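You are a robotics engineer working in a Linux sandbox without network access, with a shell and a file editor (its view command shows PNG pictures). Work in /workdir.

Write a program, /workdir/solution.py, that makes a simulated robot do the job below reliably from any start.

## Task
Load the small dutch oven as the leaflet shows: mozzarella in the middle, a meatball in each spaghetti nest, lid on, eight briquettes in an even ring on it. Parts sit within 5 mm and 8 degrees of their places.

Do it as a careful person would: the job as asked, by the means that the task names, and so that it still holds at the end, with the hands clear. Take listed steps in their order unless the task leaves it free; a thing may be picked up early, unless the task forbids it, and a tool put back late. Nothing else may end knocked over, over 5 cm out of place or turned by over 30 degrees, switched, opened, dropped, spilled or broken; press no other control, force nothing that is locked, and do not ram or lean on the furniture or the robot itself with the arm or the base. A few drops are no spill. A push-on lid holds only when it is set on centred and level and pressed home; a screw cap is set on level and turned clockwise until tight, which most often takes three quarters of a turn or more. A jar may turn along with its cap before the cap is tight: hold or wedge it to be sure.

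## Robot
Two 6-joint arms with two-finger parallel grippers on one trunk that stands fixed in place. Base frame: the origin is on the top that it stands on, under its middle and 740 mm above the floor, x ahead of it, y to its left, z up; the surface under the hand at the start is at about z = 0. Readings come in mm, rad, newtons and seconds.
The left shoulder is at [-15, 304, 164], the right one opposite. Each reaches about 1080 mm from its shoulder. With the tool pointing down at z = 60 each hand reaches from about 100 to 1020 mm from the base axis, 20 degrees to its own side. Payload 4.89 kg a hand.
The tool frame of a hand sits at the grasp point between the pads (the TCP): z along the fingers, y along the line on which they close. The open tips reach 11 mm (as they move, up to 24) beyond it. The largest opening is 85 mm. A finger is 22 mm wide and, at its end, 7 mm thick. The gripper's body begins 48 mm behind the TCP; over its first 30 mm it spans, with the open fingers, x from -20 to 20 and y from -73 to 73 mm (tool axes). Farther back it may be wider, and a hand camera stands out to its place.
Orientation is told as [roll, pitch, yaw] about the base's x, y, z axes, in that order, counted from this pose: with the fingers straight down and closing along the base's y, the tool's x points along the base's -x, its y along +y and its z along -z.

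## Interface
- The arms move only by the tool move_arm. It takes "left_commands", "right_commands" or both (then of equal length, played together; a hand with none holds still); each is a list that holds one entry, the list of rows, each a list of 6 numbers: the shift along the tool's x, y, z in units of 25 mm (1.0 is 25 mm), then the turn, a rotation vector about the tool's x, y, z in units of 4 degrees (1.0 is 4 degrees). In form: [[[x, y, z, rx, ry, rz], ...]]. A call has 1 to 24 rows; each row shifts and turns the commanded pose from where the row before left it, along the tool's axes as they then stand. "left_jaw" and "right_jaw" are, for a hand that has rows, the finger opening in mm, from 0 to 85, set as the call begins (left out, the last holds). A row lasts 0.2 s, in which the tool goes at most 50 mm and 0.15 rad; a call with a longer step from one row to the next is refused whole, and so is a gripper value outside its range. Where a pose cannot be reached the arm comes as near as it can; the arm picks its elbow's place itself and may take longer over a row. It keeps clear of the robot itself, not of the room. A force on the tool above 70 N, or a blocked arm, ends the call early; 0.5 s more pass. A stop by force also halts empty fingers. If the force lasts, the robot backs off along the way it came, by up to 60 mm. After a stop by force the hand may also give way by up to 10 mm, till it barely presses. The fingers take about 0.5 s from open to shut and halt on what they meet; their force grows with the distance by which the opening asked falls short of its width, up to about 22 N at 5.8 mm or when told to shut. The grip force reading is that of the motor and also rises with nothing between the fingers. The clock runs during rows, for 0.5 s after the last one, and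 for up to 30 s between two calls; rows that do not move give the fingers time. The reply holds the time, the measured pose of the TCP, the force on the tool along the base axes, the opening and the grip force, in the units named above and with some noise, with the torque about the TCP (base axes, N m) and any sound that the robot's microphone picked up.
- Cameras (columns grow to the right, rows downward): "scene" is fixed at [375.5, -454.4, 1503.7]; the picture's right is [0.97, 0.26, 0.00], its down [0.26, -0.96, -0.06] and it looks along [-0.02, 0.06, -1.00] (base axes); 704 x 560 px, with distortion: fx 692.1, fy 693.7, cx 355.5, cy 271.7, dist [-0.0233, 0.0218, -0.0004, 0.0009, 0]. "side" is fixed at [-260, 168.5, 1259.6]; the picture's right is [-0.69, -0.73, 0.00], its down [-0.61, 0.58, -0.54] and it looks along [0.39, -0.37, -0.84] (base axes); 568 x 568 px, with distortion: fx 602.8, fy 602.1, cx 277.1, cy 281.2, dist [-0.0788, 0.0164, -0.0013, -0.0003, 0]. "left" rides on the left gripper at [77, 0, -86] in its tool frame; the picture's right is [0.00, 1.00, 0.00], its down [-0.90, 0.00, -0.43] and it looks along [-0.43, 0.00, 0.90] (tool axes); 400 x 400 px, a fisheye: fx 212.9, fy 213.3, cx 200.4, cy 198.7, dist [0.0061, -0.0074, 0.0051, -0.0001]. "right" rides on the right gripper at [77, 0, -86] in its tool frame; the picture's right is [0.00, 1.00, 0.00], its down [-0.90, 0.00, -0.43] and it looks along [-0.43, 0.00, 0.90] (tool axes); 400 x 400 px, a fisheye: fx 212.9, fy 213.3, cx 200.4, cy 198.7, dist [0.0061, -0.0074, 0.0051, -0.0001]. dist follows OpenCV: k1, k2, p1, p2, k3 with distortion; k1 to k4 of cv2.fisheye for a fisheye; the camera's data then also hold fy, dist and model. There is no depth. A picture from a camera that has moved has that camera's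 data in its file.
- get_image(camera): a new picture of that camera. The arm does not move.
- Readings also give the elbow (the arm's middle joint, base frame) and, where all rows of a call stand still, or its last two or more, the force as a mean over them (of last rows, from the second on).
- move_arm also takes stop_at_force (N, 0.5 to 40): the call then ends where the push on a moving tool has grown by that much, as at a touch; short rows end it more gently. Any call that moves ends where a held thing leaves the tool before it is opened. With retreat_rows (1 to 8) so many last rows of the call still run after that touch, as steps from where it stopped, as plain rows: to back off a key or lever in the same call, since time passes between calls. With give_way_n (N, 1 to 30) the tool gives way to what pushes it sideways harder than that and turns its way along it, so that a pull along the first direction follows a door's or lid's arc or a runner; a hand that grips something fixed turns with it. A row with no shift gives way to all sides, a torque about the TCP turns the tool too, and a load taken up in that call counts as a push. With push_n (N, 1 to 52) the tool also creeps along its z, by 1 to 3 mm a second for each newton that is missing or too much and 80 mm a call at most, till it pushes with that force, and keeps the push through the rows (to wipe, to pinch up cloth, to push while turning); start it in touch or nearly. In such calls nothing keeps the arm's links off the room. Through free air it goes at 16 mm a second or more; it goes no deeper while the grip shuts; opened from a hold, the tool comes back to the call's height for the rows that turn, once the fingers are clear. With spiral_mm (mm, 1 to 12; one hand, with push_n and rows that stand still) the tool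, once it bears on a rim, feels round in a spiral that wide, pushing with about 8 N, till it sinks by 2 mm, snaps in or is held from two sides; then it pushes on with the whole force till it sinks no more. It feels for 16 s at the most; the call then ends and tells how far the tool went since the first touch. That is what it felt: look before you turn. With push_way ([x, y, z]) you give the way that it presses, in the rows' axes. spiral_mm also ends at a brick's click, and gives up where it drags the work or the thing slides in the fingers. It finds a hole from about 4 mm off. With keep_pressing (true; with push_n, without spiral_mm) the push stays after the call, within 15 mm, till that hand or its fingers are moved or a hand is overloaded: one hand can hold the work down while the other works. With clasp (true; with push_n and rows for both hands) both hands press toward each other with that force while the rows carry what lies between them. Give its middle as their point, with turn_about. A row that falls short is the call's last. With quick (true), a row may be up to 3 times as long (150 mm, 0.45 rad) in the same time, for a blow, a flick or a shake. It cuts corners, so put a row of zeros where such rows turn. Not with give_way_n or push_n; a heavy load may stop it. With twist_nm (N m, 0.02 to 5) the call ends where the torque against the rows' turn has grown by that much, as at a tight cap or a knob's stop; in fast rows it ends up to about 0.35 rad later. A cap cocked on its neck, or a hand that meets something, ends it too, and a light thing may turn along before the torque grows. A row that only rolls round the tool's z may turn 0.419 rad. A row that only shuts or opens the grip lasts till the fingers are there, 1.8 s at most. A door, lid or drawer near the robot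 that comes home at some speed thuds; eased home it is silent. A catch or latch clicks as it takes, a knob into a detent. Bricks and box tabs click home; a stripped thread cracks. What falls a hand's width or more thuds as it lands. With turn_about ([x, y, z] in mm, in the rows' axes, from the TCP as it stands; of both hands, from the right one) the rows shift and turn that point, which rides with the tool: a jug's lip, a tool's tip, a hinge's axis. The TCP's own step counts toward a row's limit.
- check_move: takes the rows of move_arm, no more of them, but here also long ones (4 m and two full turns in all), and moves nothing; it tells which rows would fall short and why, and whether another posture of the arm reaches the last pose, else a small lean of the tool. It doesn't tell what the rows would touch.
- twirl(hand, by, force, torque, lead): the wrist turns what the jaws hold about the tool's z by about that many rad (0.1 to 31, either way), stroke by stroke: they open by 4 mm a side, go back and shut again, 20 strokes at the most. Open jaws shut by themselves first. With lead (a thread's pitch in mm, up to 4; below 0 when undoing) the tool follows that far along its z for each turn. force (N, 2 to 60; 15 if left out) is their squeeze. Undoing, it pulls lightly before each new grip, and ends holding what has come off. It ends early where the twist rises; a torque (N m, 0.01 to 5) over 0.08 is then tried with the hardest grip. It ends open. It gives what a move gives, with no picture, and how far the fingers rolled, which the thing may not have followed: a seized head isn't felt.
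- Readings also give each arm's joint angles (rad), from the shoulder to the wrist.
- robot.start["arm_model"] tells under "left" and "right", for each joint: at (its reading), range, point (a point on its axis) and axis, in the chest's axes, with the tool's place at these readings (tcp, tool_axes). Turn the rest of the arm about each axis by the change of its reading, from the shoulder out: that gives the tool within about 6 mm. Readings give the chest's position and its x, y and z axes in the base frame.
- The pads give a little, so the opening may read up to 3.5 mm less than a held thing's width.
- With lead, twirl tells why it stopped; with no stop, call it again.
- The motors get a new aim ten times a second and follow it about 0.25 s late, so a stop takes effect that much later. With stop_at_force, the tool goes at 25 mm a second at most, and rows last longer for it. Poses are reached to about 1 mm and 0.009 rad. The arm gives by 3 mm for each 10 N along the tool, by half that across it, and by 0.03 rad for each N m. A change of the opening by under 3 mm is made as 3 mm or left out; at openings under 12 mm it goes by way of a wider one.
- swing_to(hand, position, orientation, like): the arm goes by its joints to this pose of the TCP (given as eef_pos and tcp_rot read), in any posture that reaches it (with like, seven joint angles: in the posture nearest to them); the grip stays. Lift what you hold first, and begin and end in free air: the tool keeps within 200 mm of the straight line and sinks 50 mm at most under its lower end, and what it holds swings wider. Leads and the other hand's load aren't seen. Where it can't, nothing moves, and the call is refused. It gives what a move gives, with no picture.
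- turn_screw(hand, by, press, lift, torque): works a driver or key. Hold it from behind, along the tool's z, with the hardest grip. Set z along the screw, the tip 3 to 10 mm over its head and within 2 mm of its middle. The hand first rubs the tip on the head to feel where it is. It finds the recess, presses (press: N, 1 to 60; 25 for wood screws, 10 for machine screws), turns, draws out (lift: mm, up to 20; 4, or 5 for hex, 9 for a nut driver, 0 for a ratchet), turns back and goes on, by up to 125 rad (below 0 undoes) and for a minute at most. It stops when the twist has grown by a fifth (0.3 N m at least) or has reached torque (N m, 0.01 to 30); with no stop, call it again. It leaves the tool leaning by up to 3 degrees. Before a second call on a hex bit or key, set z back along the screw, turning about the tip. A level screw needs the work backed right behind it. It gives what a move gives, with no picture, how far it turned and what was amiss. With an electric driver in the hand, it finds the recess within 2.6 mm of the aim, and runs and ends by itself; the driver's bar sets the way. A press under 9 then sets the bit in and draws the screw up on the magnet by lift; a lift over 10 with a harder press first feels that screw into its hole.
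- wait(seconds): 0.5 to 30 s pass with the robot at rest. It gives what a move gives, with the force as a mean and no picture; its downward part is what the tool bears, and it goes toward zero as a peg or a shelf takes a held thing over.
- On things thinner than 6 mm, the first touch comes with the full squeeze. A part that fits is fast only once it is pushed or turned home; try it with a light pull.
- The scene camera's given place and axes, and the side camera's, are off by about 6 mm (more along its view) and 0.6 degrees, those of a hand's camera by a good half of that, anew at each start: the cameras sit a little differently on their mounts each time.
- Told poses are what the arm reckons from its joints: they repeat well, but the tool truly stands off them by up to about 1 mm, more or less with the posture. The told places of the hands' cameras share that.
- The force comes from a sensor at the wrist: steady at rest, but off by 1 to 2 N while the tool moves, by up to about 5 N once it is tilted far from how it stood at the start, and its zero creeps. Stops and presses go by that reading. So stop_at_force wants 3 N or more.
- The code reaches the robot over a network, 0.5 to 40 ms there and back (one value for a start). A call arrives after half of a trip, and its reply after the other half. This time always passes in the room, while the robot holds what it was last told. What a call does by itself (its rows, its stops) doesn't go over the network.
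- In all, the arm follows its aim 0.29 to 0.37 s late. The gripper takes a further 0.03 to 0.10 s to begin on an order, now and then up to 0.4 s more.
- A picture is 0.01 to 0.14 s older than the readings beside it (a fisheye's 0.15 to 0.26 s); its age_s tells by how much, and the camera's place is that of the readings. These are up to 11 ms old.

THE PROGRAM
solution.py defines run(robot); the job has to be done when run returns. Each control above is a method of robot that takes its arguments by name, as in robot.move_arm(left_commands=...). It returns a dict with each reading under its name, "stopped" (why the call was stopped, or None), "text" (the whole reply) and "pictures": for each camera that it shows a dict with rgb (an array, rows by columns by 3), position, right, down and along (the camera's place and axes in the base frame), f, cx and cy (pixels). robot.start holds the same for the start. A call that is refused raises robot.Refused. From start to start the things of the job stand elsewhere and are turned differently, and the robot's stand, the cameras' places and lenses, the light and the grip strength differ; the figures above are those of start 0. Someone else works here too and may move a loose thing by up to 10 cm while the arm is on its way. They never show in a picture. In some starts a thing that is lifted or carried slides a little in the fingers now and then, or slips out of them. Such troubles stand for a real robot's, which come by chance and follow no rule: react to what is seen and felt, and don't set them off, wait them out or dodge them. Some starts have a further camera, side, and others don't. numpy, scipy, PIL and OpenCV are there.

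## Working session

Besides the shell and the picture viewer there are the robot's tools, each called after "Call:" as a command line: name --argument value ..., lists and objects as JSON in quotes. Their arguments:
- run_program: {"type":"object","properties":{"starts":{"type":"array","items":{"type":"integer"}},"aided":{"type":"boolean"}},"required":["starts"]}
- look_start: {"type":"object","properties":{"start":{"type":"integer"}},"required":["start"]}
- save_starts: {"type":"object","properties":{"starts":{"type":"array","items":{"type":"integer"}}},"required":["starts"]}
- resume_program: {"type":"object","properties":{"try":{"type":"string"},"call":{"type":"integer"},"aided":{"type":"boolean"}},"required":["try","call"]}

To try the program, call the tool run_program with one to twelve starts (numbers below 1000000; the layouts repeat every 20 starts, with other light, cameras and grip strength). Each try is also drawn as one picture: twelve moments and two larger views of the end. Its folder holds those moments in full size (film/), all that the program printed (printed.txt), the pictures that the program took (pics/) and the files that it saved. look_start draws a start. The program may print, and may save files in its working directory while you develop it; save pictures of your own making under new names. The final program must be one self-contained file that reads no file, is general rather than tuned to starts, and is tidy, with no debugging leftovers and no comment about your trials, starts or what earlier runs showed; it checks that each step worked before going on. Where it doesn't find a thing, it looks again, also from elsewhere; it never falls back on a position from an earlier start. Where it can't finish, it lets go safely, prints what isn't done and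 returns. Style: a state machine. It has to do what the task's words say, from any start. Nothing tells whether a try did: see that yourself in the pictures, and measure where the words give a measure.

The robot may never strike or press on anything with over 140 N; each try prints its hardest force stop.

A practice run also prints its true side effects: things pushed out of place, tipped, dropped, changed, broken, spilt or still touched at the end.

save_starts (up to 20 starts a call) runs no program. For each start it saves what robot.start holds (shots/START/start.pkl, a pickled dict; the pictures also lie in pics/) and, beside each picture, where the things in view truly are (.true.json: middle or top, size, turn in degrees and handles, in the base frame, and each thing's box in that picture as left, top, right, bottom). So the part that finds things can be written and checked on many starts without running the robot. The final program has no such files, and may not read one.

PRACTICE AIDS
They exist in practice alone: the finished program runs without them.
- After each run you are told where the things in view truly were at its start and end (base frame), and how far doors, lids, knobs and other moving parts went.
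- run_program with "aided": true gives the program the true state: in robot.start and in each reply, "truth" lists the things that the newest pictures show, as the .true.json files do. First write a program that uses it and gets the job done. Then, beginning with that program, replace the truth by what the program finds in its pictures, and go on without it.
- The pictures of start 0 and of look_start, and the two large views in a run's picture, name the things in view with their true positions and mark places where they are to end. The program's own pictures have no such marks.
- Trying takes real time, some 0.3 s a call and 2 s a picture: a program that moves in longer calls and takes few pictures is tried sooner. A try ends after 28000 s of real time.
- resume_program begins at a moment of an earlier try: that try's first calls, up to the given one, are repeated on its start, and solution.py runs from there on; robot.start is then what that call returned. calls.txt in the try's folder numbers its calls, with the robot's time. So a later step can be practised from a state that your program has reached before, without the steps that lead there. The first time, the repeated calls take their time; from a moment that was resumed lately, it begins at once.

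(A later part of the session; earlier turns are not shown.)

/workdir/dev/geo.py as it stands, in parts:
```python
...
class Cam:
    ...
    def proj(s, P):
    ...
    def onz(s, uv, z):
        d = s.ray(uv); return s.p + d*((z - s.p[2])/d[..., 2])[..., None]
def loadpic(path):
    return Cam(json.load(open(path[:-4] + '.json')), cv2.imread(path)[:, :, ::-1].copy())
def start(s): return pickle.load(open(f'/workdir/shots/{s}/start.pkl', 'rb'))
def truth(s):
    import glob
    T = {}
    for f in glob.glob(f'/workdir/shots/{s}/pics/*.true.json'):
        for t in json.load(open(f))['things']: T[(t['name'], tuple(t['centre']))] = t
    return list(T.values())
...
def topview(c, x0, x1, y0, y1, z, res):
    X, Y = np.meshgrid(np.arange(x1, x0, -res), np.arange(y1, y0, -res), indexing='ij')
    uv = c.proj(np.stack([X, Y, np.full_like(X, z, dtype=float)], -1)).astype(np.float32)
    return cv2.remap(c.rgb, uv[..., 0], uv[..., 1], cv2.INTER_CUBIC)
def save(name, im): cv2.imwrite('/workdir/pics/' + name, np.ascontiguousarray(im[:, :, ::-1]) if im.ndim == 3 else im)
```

View /workdir/runs/003_start0/film.png

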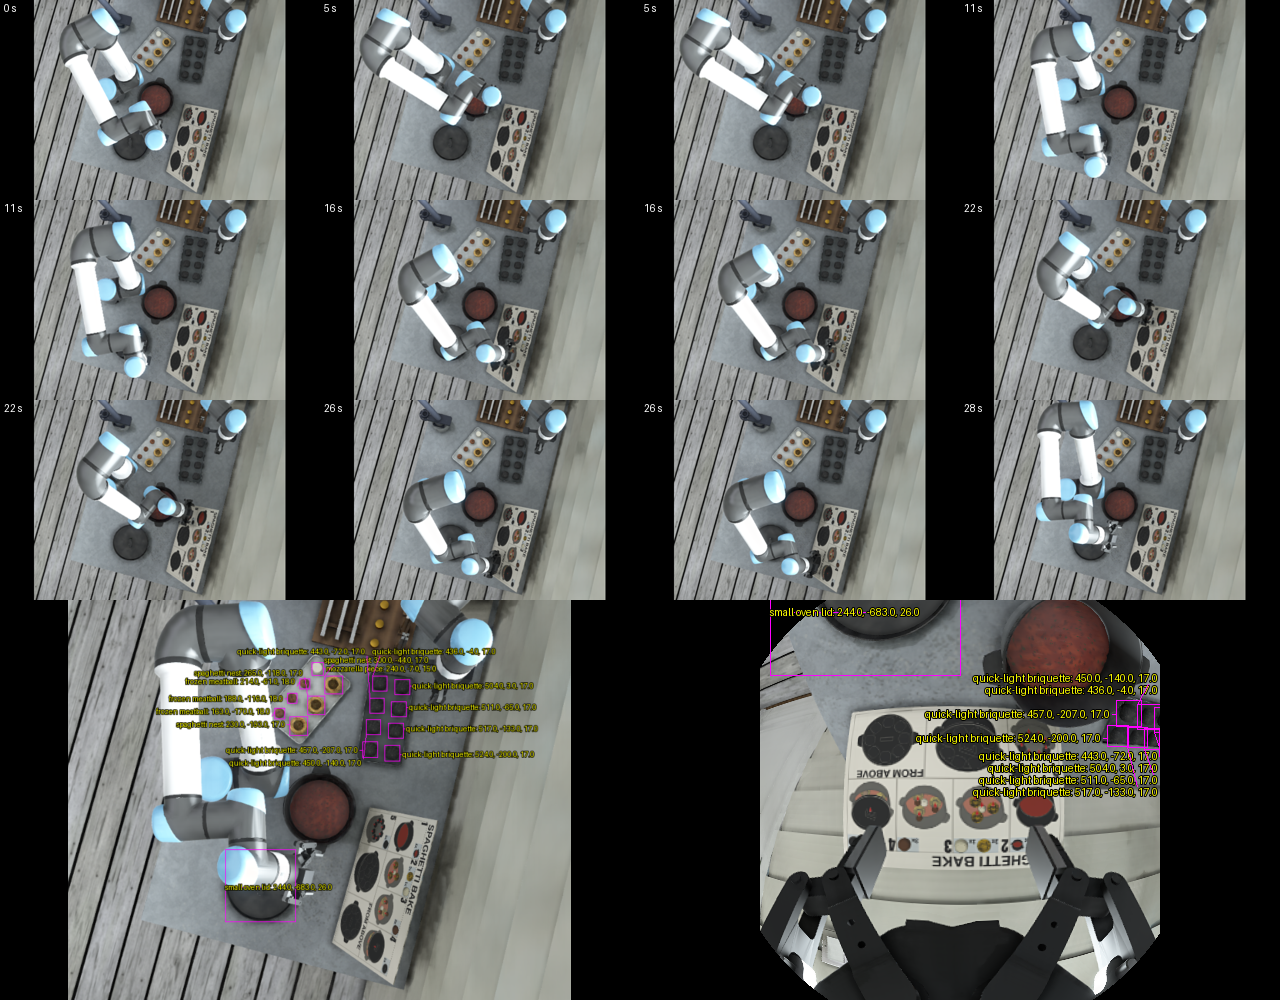

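```bash
cd /workdir/runs/003_start0; ls . film pics; head -c 2500 printed.txt; cut -c1-200 calls.txt | head -40
```

```text
.:
calls.txt
film
film.png
pics
printed.txt
solution.py

film:
00_0s.png
01_5s.png
02_5s.png
03_11s.png
04_11s.png
05_16s.png
06_16s.png
07_22s.png
08_22s.png
09_26s.png
10_26s.png
11_28s.png

pics:
000_left.json
000_left.png
000_right.json
000_right.png
000_scene.json
000_scene.png
000_side.json
000_side.png
002_right.json
002_right.png
004_right.json
004_right.png
009_right.json
009_right.png
013_right.json
013_right.png
015_right.json
015_right.png
018_right.json
018_right.png
020_right.json
020_right.png
022_right.json
022_right.png
025_right.json
025_right.png
027_right.json
027_right.png
029_right.json
029_right.png
030_scene.json
030_scene.png
['Refused', '__class__', '__copy__', '__deepcopy__', '__delattr__', '__dict__', '__dir__', '__doc__', '__eq__', '__firstlineno__', '__format__', '__ge__', '__getattr__', '__getattribute__', '__getstate__', '__gt__', '__hash__', '__init__', '__init_subclass__', '__le__', '__lt__', '__module__', '__ne__', '__new__', '__reduce__', '__reduce_ex__', '__repr__', '__setattr__', '__sizeof__', '__static_attributes__', '__str__', '__subclasshook__', '__weakref__', '_answer', '_n', 'start']
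[{"name": "small oven lid", "centre": [244.0, -683.0, 26.0], "size": [214.0, 214.0, 51.0], "yaw": 104.0, "tilt": 0, "foot_top_z": [0.0, 51.0], "handles": [[244.0, -683.0, 45.0]]}, {"name": "mozzarella piece", "centre": [240.0, -7.0, 15.0], "size": [36.0, 36.0, 22.0], "yaw": 65.0, "tilt": 0, "foot_to
go [ 380. -390.  300.] err [-0.2  0.1 -0.1] [-0.29  0.    0.  ] F [-0.4, 0.3, -0.8] w 85.1 0.1 t 1.6 None
time_s: 1.6
left_eef_pos: [557.9, -58.0, 319.3]
left_tcp_rot: [0.002, 0.0, 0.002]
left_contact_force: [0.0, 0.0, -0.3]
left_torque: [0.01, 0.01, 0.01]
left_gripper_width: 85.1
left_grasp_force: 0.0
left_joint angles: [0.571, 0.452, 0.0, 1.08, 1.531, 1.571, 0.571]
left_elbow: [213.0, 314.2, 546.1]
right_eef_pos: [379.8, -389.9, 299.9]
right_tcp_rot: [-0.005, 0.0, 0.0]
right_contact_force: [-0.4, 0.3, -0.8]
right_torque: [-0.04, -0.08, 0.01]
right_gripper_width: 85.1
right_grasp_force: 0.1
right_joint angles: [-0.332, -0.49, 0.0, 2.054, 1.567, 1.576, -0.332]
right_elbow: [-126.9, -348.1, 539.0]
right joints allow a turn about the tool's z of: [3.316, -2.618]
chest position: [0.0, -0.1, 163.9]
chest axes: [[1.0, 0.0, 0.0], [0.0, 1.0, 0.0], [0.0, 0.0, 1.0]]
dict_keys(['stopped', 'text', 'time_s', 'left_eef_pos', 'left_tcp_rot', 'left_contact_force', 'left_torque', 'left_gripper_width', 'left_grasp_force', 'left_joint angles', 'left_elbow', 'right_eef_pos', 'right_tcp_rot', 'right_contact_force', 'right_torque', 'right_gripper_width', 'right_grasp_force', 'right_joint angles', 'right_elbow', "right joints allow a turn about the tool's z of", 'chest position', 'chest axes', 'truth', 'pictures']) <class 'dict'> []
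taken dict_keys(['stopped', 'text', 'taken', 'truth', 'pictures']) ['right']
go [ 400. -390.  150.] err [-0.6 -0.3  0.2] [-0.11 -0.06 -0.  ] F [-0.2, 0.8, 0.3] w 85.1 0.0 t 3.4 None
go [ 400. -390.  250.] err [-0.5 -0.1  0.1] [-0.11 -0.06 -0.  ] F [-0.5, 0.7, -0.8] w 85.1 0.1 t 5.0 None
go [ 330. -680.  250.] err [20.4 87.  -0.2] [ 0.52 -0.29  0.  ] F [-0.2, 0.7, -0.1] w 85.1 0.1 1.6 s move_arm
2 1.6 s get_image
3 3.4 s move_arm
4 3.4 s get_image
5 5.0 s move_arm
6 7.0 s move_arm
7 8.7 s move_arm
8 8.8 s get_image
9 10.7 s move_arm
10 12.4 s move_arm
11 12.4 s get_image
12 14.8 s move_arm
13 14.8 s get_image
14 16.4 s move_arm
15 16.4 s get_image
16 18.0 s move_arm
17 18.0 s get_image
18 20.6 s move_arm
19 20.6 s get_image
20 22.2 s move_arm
21 22.2 s get_image
22 23.9 s move_arm
23 24.0 s get_image
24 25.8 s move_arm
25 25.8 s get_image
26 25.8 s get_image
27 28.4 s move_arm
```

```bash
cd /workdir/runs/003_start0; python3 -c "
import cv2,numpy as np
L=[cv2.resize(cv2.imread(f'pics/{n}_right.png'),None,fx=1.6,fy=1.6,interpolation=cv2.INTER_CUBIC) for n in ['002','004','009']]
M=[cv2.resize(cv2.imread(f'pics/{n}_right.png')[::-1,::-1],None,fx=1.6,fy=1.6,interpolation=cv2.INTER_CUBIC) for n in ['015','018','029']]
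cv2.imwrite('/workdir/pics/a.png',np.vstack([np.hstack(L),np.hstack(M)]))
"
```

```text
(no output)
```

View /workdir/pics/a.png

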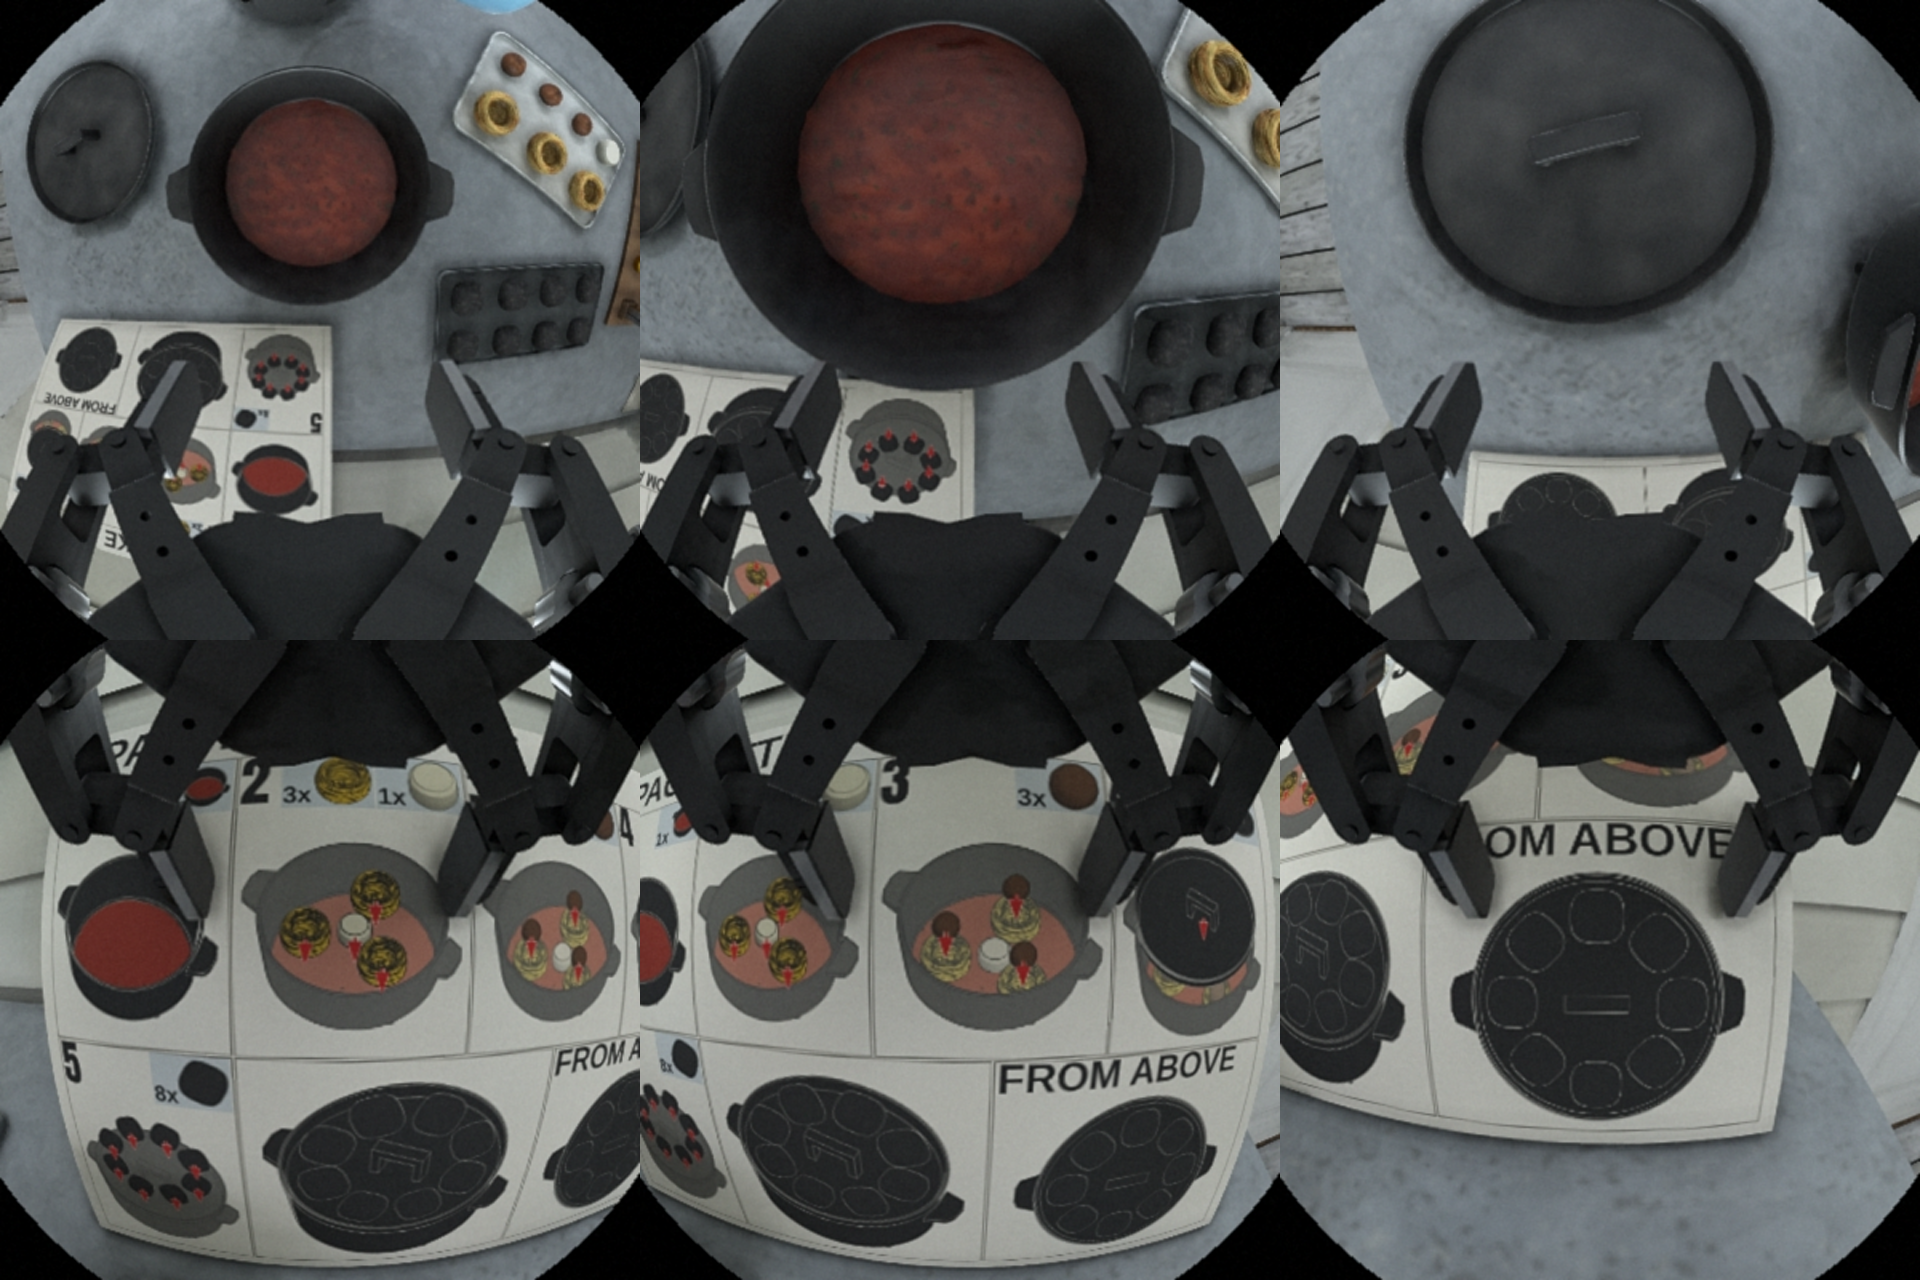

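```bash
cd /workdir/dev; cat > leaf.py <<'EOF'
from geo import *
from scipy.optimize import minimize
P='/workdir/runs/003_start0/pics/'
C={n:loadpic(P+n+'_right.png') for n in ['015','018','020','022','025','027','029']}
B=np.array([500.,-368,0])
def frame(x):
    R=Rot.from_euler('yz',[x[0],x[1]]).as_matrix()
    return B+np.array([x[2],0,0]),R@np.array([0,-1.,0]),R@np.array([0,0,1.])
def rect(c,x,u0,u1,v0,v1,res,mask=False):
    o,ri,up=frame(x)
    V,U=np.meshgrid(np.arange(v1,v0,-res),np.arange(u0,u1,res),indexing='ij')
    uv=c.proj(o+U[...,None]*ri+V[...,None]*up).astype(np.float32)
    im=cv2.remap(c.rgb,uv[...,0],uv[...,1],cv2.INTER_LANCZOS4)
    if mask: return im,(uv[...,1]<220)&(np.linalg.norm(uv-200,axis=-1)<190)
    return im
def cost(x):
    L=[rect(c,x,5,415,5,290,1.5,True) for c in C.values()]
    G=[]
    for im,m in L:
        g=im.astype(np.float32).mean(2); g=cv2.GaussianBlur(g,(0,0),1)-cv2.GaussianBlur(g,(0,0),5); G.append((g,m))
    s=0;n=0
    for i in range(len(G)):
        for j in range(i):
            m=G[i][1]&G[j][1]
            if m.sum()>500:
                a=G[i][0][m];b=G[j][0][m]; s+=m.sum()*(a@b)/np.sqrt((a@a)*(b@b)); n+=m.sum()
    return -s/n
if __name__=='__main__':
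    r=minimize(cost,[0.5,-0.015,0],method='Nelder-Mead',options=dict(initial_simplex=np.array([[0.5,-0.015,0],[0.53,-0.015,0],[0.5,0,0],[0.5,-0.015,5]]),xatol=1e-3,fatol=1e-4))
    print(r.x,r.fun); np.save('leafx.npy',r.x); x=r.x
    a=rect(C['015'],x,100,210,140,250,0.125); b=rect(C['018'],x,205,315,140,250,0.125)
    c=rect(C['029'],x,275,420,0,145,0.125*145/110); d=rect(C['027'],x,115,270,0,155,0.125*155/110)
    im=np.vstack([np.hstack([a,b]),np.hstack([d[:880,:880],c[:880,:880]])])
    save('a.png',(255*(im/190.).clip(0,1)**0.7).astype(np.uint8))
EOF
python3 leaf.py
```

```text
[ 0.52516771 -0.02171806 -4.42817685] -0.9567682333042326
```

View /workdir/pics/a.png

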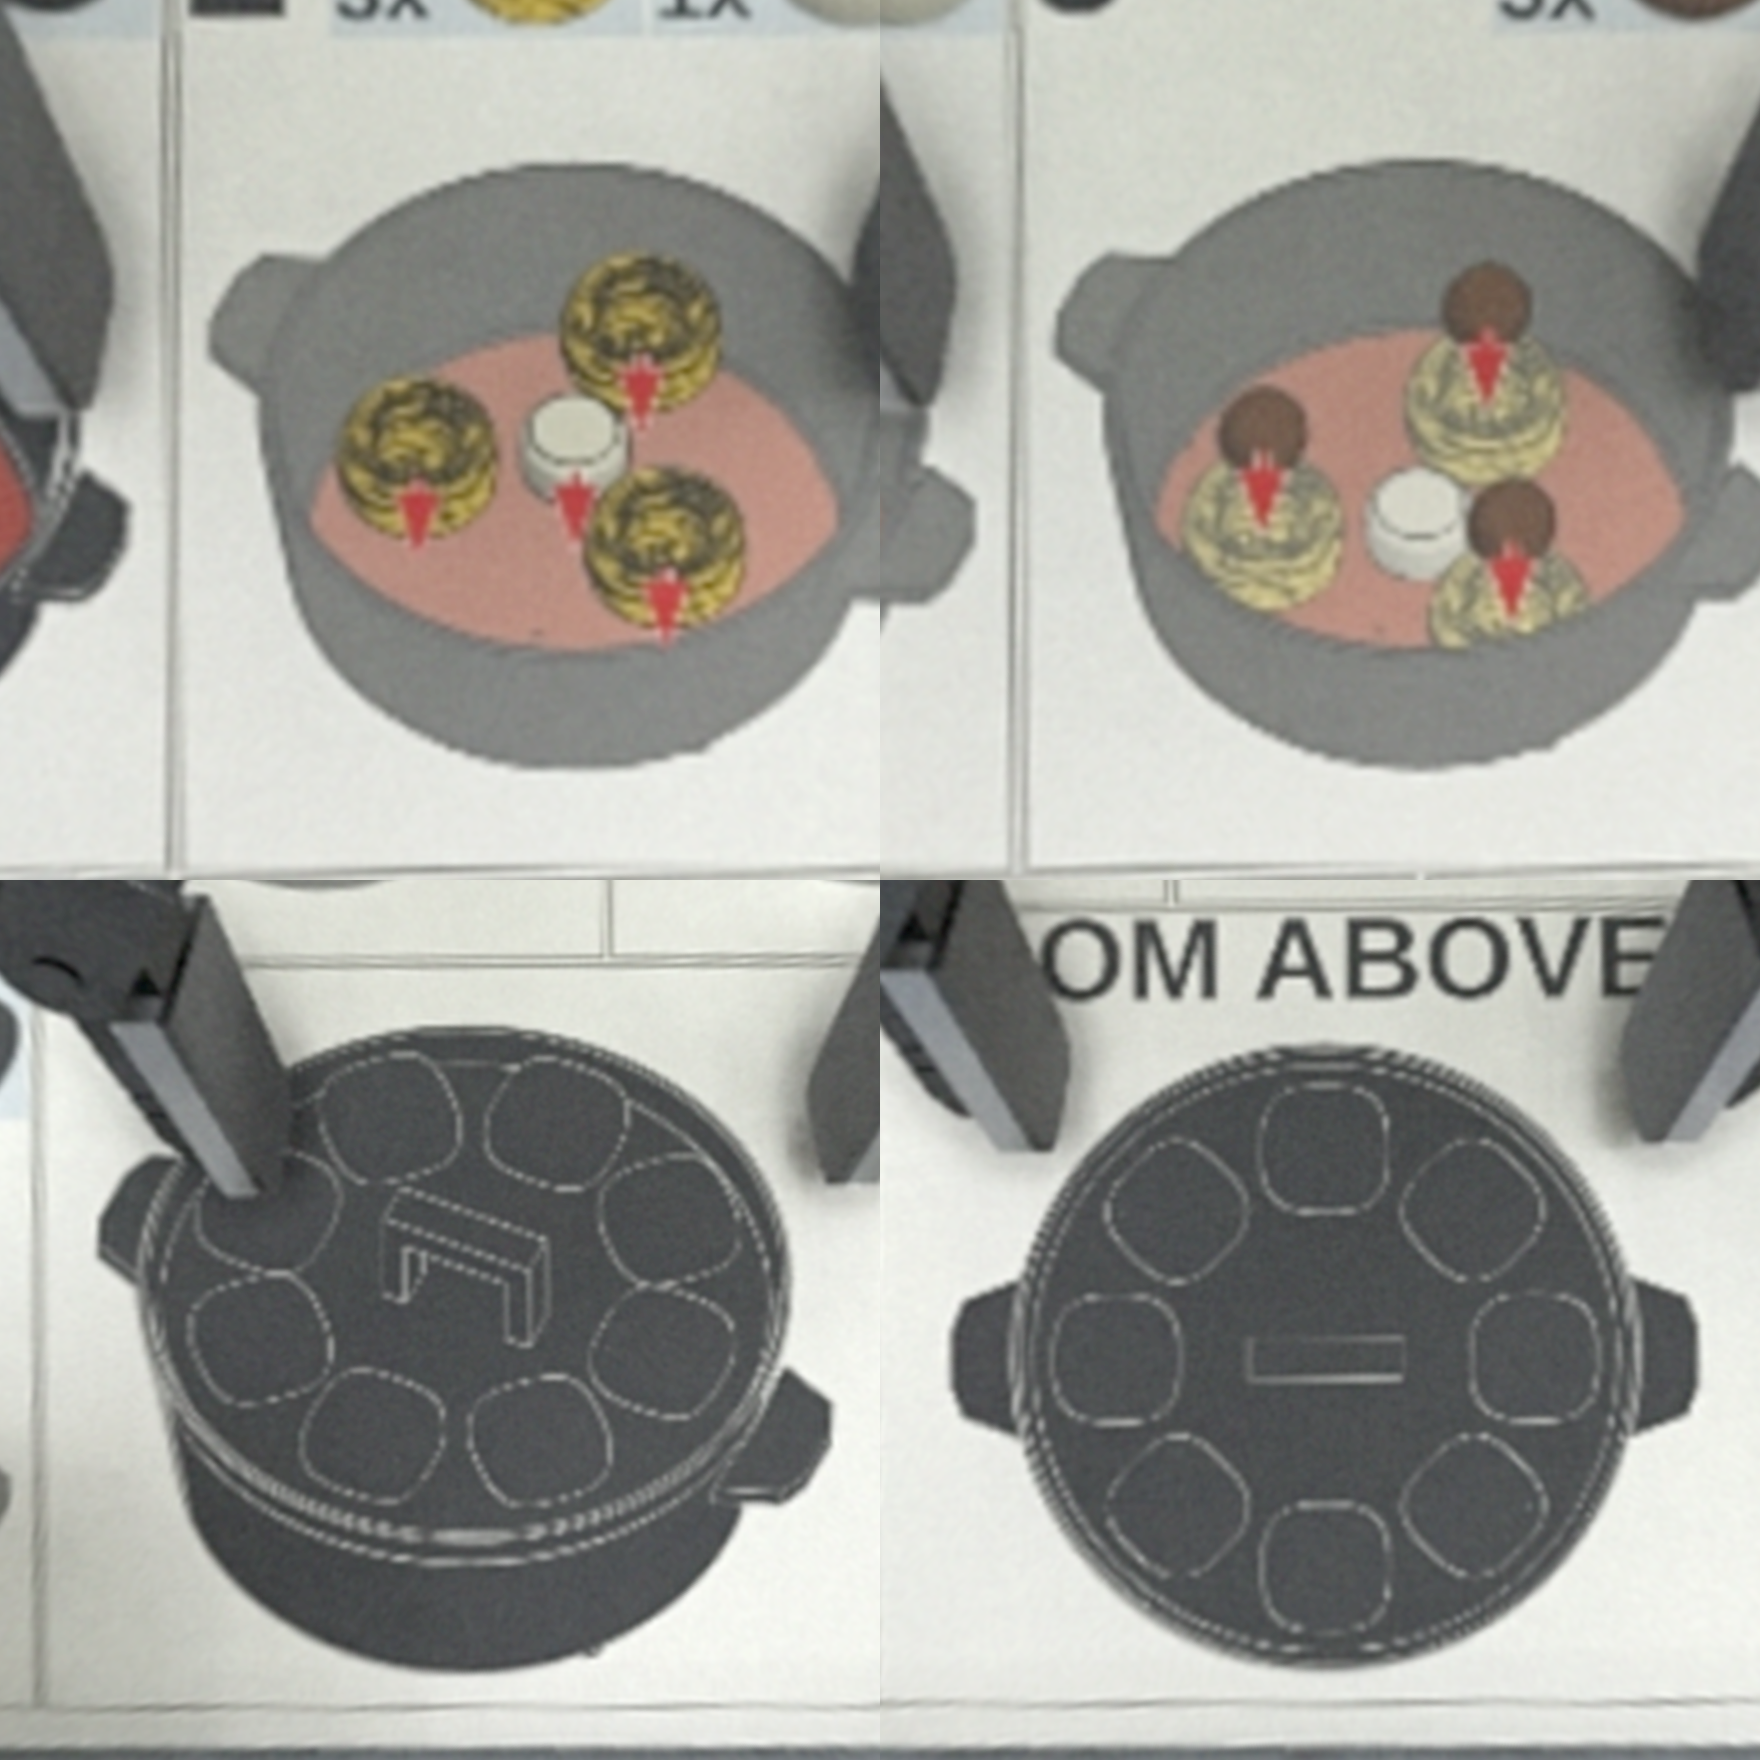

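```bash
cd /workdir/dev; cat > t1.py <<'EOF'
from geo import *
P='/workdir/runs/003_start0/pics/'
def sauce(c,z):
    f=c.rgb.astype(np.float32); f=cv2.GaussianBlur(f,(0,0),1)
    m=((f[...,0]-f[...,1])/(f.sum(2)+20)>0.09).astype(np.uint8)
    m=cv2.morphologyEx(m,cv2.MORPH_CLOSE,np.ones((5,5)))
    cs,_=cv2.findContours(m,cv2.RETR_EXTERNAL,cv2.CHAIN_APPROX_NONE)
    k=max(cs,key=cv2.contourArea)[:,0]
    p=c.onz(k,z)[:,:2]
    (x,y),r=cv2.minEnclosingCircle(p.astype(np.float32)); return round(x,1),round(y,1),round(r,1)
for n in ['000_scene','030_scene','002_right','004_right','013_right']:
    c=loadpic(P+n+'.png'); print(n,[sauce(c,z) for z in (20,35,50)])
a=loadpic(P+'000_scene.png').rgb[150:450,180:450]; b=loadpic(P+'030_scene.png').rgb[150:450,180:450]
d=loadpic(P+'009_right.png').rgb[100:400,130:400]
save('a.png',cv2.resize((255*(np.hstack([a,b,d])/255)**0.6).astype(np.uint8),None,fx=2,fy=2,interpolation=cv2.INTER_CUBIC))
EOF
python3 t1.py
```

```text
000_scene [(328.3, -388.3, 92.0), (328.8, -389.0, 91.1), (329.3, -389.6, 90.2)]
030_scene [(359.3, -413.4, 91.9), (359.4, -413.8, 91.0), (359.6, -414.3, 90.0)]
002_right [(322.0, -402.6, 94.2), (321.2, -402.1, 90.3), (320.4, -401.5, 86.4)]
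004_right [(320.2, -405.0, 96.0), (320.3, -404.0, 89.3), (320.4, -402.9, 82.7)]
013_right [(357.4, -418.3, 92.1), (352.1, -428.0, 87.9), (346.9, -437.8, 83.6)]
```

View /workdir/pics/a.png

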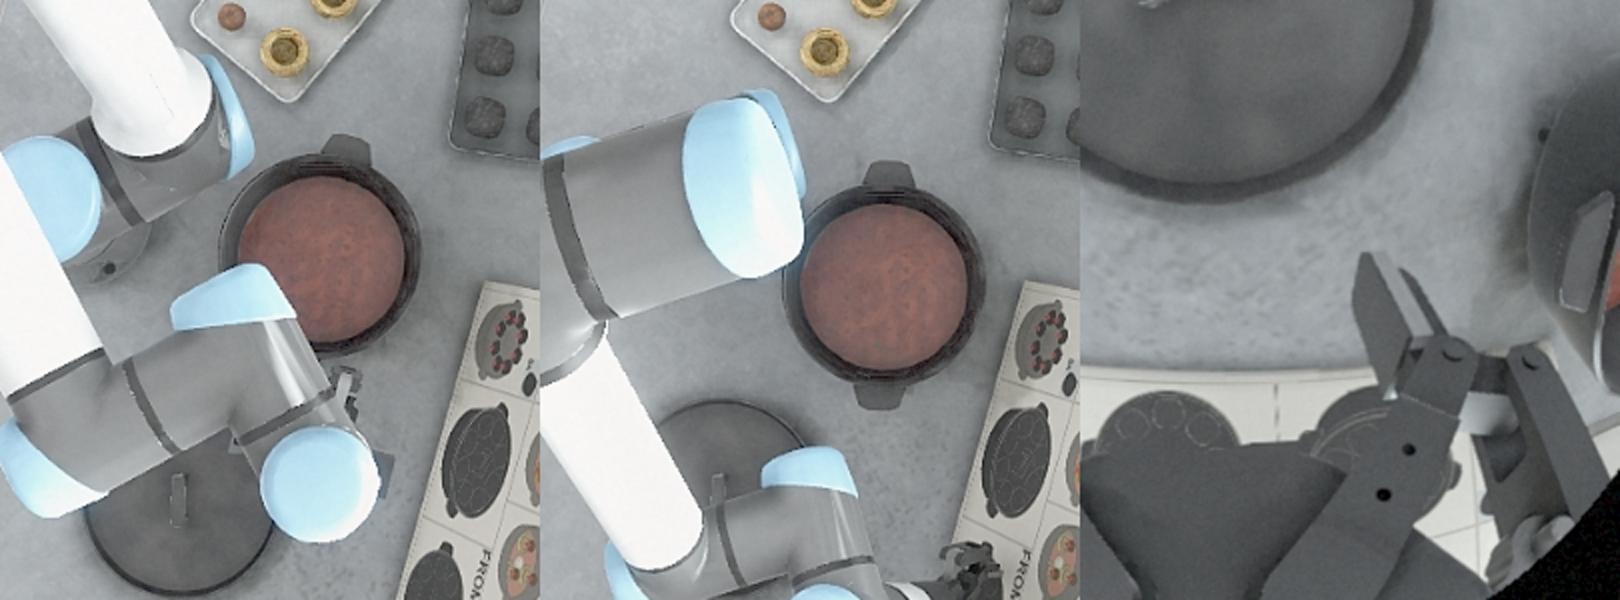

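```bash
cd /workdir/dev; cat > t2.py <<'EOF'
from geo import *
from scipy.optimize import least_squares
def fixcam(s,name):
    c=Cam(start(s)['pictures'][name])
    T=[t for t in json.load(open(f'/workdir/shots/{s}/pics/000_{name}.true.json'))['things'] if 'lid' not in t['name']]
    H,W=c.rgb.shape[:2]
    T=[t for t in T if min(t['box'][:2])>1 and t['box'][2]<W-2 and t['box'][3]<H-2]
    P=np.array([t['centre'] for t in T]); uv=np.array([[(t['box'][0]+t['box'][2])/2,(t['box'][1]+t['box'][3])/2] for t in T])
    p0,Rr=c.p.copy(),c.R.copy()
    def f(x):
        c.p=p0+x[:3]; c.R=Rr@Rot.from_rotvec(x[3:]).as_matrix()
        return np.r_[(c.proj(P)-uv).ravel()/0.7,x[:3]/6,x[3:]/0.01]
    r=least_squares(f,np.zeros(6),loss='soft_l1'); f(r.x); return c
if __name__=='__main__':
  ims=[]
  for s in range(20):
    best=None
    for n in ['scene','side']:
        try: c=fixcam(s,n)
        except Exception as e: continue
        b=np.mean([t['centre'] for t in truth(s) if 'briq' in t['name']],0)
        im=topview(c,100,600,b[1]-600,b[1],35,1.)
        f=cv2.GaussianBlur(im.astype(np.float32),(0,0),1.5)
        m=((f[...,0]-f[...,1])/(f.sum(2)+20)>0.09).astype(np.float32)
        Y,X=np.mgrid[-100:101,-100:101]; r=np.hypot(X,Y); K=((r<89)*1.-3*((r>=91)&(r<100))).astype(np.float32)
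        S=cv2.filter2D(m,-1,K); i,j=np.unravel_index(S.argmax(),S.shape)
        if best is None or S.max()>best[0]: best=(S.max()/(np.pi*89**2)*1e5,600-i,b[1]-j,c) if best is None or S.max()/(np.pi*89**2)*1e5>best[0] else best
        elif S.max()/(np.pi*89**2)*1e5>best[0]: best=(S.max()/(np.pi*89**2)*1e5,600-i,b[1]-j,c)
    q,x,y,c=best
    T=truth(s); lid=[t['centre'] for t in T if 'lid' in t['name']][0]
    dR=lambda p:np.hypot(p[0]-60,p[1]+420); dL=lambda p:np.hypot(p[0]-60,p[1]-420)
    food=[t['centre'] for t in T if t['name'].split()[-1] in('piece','nest','meatball')]; br=[t['centre'] for t in T if 'briq' in t['name']]
    print(s,f'pot {x:.0f},{y:.0f} q{q/1e5:.2f} dR {dR((x,y)):.0f} dL {dL((x,y)):.0f} | lid {lid[:2]} dR {dR(lid):.0f} dL {dL(lid):.0f} | food dR {min(map(dR,food)):.0f}-{max(map(dR,food)):.0f} dL {min(map(dL,food)):.0f}-{max(map(dL,food)):.0f} | br dR {min(map(dR,br)):.0f}-{max(map(dR,br)):.0f} dL {min(map(dL,br)):.0f}-{max(map(dL,br)):.0f}')
    im=topview(c,x-150,x+150,y-150,y+150,100,1.).copy(); cv2.putText(im,str(s),(5,25),0,0.8,(255,255,0),2); ims.append(im[:300,:300])
  save('a.png',np.vstack([np.hstack(ims[i:i+5]) for i in range(0,20,5)]))
EOF
python3 t2.py
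```

```text
0 pot 327,-398 q0.84 dR 268 dL 861 | lid [244.0, -683.0] dR 321 dL 1118 | food dR 270-451 dL 463-636 | br dR 451-613 dL 567-774
1 pot 328,-248 q0.97 dR 319 dL 719 | lid [321.0, -518.0] dR 279 dL 974 | food dR 411-595 dL 306-492 | br dR 537-745 dL 495-656
2 pot 599,-551 q0.20 dR 555 dL 1110 | lid [259.0, -828.0] dR 454 dL 1264 | food dR 183-369 dL 550-734 | br dR 371-542 dL 648-848
3 pot 326,-401 q0.84 dR 267 dL 863 | lid [257.0, -683.0] dR 329 dL 1120 | food dR 256-433 dL 468-648 | br dR 413-585 dL 544-752
4 pot 323,-98 q0.93 dR 416 dL 580 | lid [316.0, -404.0] dR 256 dL 863 | food dR 549-729 dL 166-348 | br dR 653-862 dL 391-535
5 pot 327,-6 q0.88 dR 492 dL 503 | lid [268.0, -320.0] dR 231 dL 769 | food dR 661-841 dL 161-274 | br dR 734-947 dL 381-484
6 pot 323,-495 q0.60 dR 273 dL 952 | lid [236.0, -814.0] dR 432 dL 1246 | food dR 204-362 dL 546-725 | br dR 380-542 dL 619-827
7 pot 351,-265 q0.16 dR 330 dL 744 | lid [261.0, -602.0] dR 271 dL 1042 | food dR 361-537 dL 385-566 | br dR 528-691 dL 502-709
8 pot 324,-482 q0.34 dR 271 dL 940 | lid [219.0, -809.0] dR 420 dL 1239 | food dR 220-397 dL 541-727 | br dR 450-588 dL 692-898
9 pot 278,-248 q0.96 dR 278 dL 702 | lid [286.0, -589.0] dR 282 dL 1034 | food dR 376-559 dL 311-490 | br dR 461-666 dL 410-607
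10 pot 321,2 q0.86 dR 497 dL 492 | lid [337.0, -319.0] dR 295 dL 789 | food dR 655-834 dL 175-293 | br dR 727-931 dL 347-489
11 pot 335,-358 q0.77 dR 282 dL 825 | lid [226.0, -663.0] dR 294 dL 1096 | food dR 291-475 dL 422-605 | br dR 467-671 dL 557-726Traceback (most recent call last):
  File "/workdir/dev/t2.py", line 29, in <module>
    q,x,y,c=best
    ^^^^^^^
TypeError: cannot unpack non-iterable NoneType object
```

View /workdir/pics/a.png

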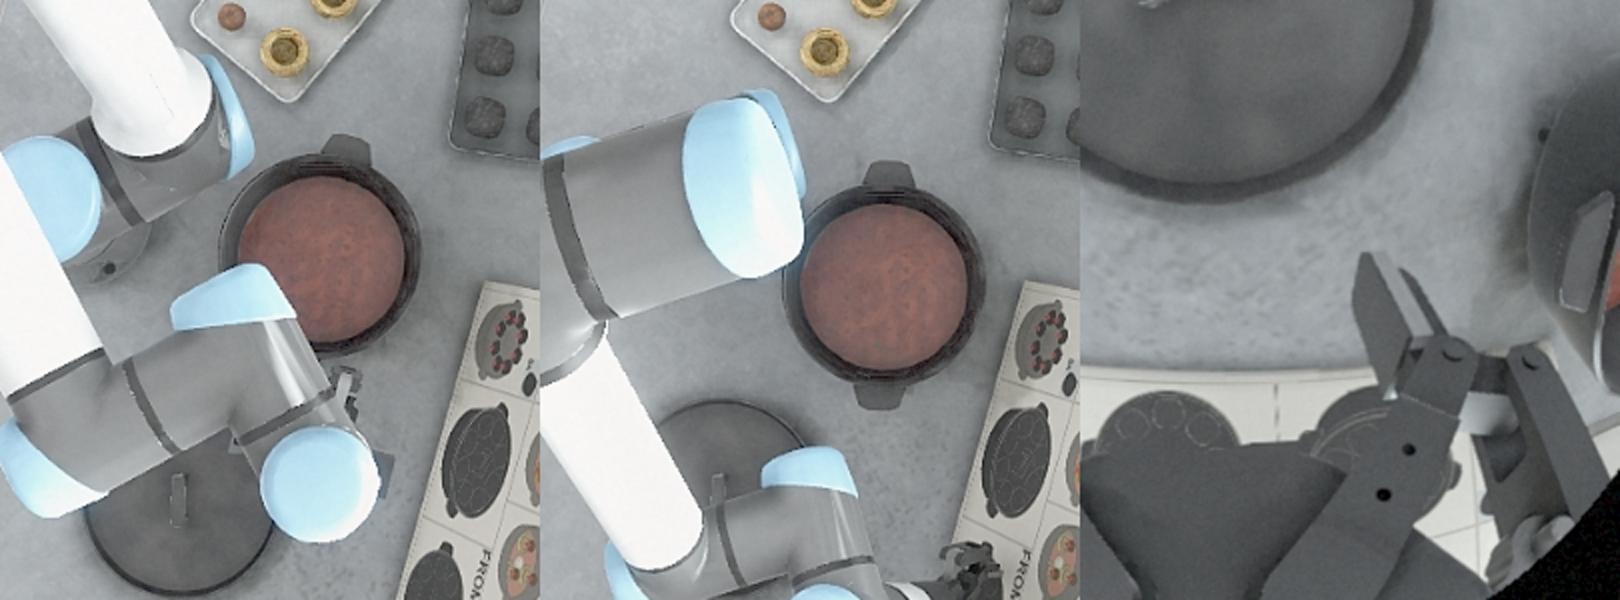

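```bash
cd /workdir/dev; sed -i 's/except Exception as e: continue/except Exception as e: c=Cam(start(s)["pictures"][n]); print("  nofix",n,len(json.load(open(f"\/workdir\/shots\/{s}\/pics\/000_{n}.true.json"))["things"]),e)/' t2.py; python3 t2.py | tail -14
```

```text
10 pot 321,2 q0.86 dR 497 dL 492 | lid [337.0, -319.0] dR 295 dL 789 | food dR 655-834 dL 175-293 | br dR 727-931 dL 347-489
11 pot 335,-358 q0.77 dR 282 dL 825 | lid [226.0, -663.0] dR 294 dL 1096 | food dR 291-475 dL 422-605 | br dR 467-671 dL 557-726
  nofix scene 16 'box'
  nofix side 16 'box'
12 pot 332,-501 q0.98 dR 284 dL 960 | lid [203.0, -803.0] dR 409 dL 1231 | food dR 152-330 dL 566-748 | br dR 367-535 dL 621-826
13 pot 328,-98 q0.96 dR 419 dL 583 | lid [347.0, -392.0] dR 288 dL 861 | food dR 533-713 dL 178-353 | br dR 647-860 dL 418-547
14 pot 329,-497 q0.67 dR 280 dL 956 | lid [236.0, -800.0] dR 419 dL 1233 | food dR 208-335 dL 560-744 | br dR 404-567 dL 661-861
  nofix side 16 'box'
15 pot 327,-4 q0.95 dR 494 dL 501 | lid [259.0, -297.0] dR 234 dL 744 | food dR 663-843 dL 146-263 | br dR 726-938 dL 388-502
16 pot 329,-201 q0.96 dR 347 dL 677 | lid [290.0, -481.0] dR 238 dL 930 | food dR 441-623 dL 249-434 | br dR 561-757 dL 418-606
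17 pot 320,-501 q0.82 dR 272 dL 957 | lid [183.0, -797.0] dR 397 dL 1223 | food dR 148-326 dL 561-741 | br dR 424-546 dL 643-858
18 pot 327,-100 q0.97 dR 416 dL 585 | lid [306.0, -376.0] dR 250 dL 833 | food dR 537-719 dL 229-396 | br dR 657-856 dL 400-565
  nofix side 16 'box'
19 pot 326,-100 q0.98 dR 416 dL 584 | lid [348.0, -413.0] dR 288 dL 881 | food dR 548-734 dL 183-367 | br dR 621-824 dL 375-545
```

View /workdir/pics/a.png

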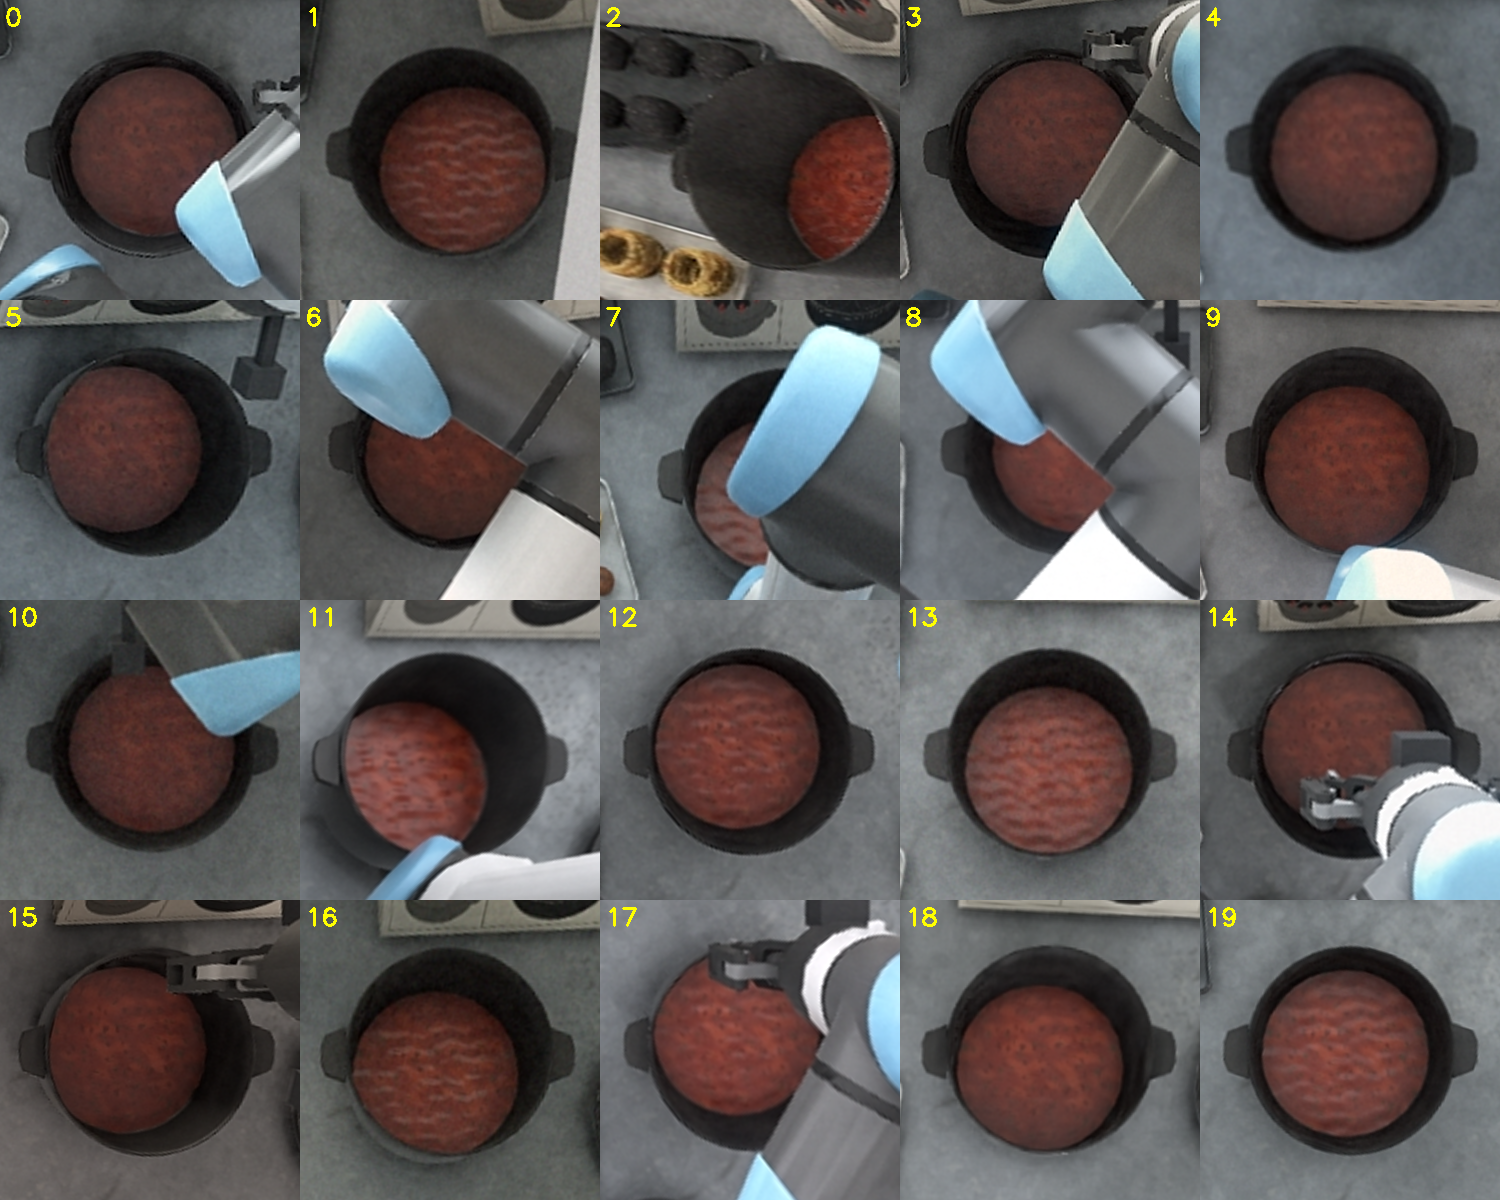

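```bash
cd /workdir/dev; cat > t3.py <<'EOF'
from geo import *
L=[]
for s in [2,5,12,16,15,8]:
    d=start(s); p=d['pictures']['side']; print(s,p['position'],p['rgb'].shape)
    im=cv2.resize(p['rgb'],(568,568)).copy(); cv2.putText(im,str(s),(5,25),0,0.8,(255,255,0),2); L.append(im)
save('a.png',np.vstack([np.hstack(L[:3]),np.hstack(L[3:])]))
EOF
python3 t3.py
```

```text
2 [   24.  -1288.1   741.5] (568, 568, 3)
5 [ -142.5 -1206.1   619.6] (568, 568, 3)
12 [   69.8 -1364.1   559.6] (568, 568, 3)
16 [264.9 734.7 469.9] (568, 568, 3)
15 [ -527.1 -1342.3   898.7] (568, 568, 3)
8 [-235.8  376.7  406.5] (568, 568, 3)
```

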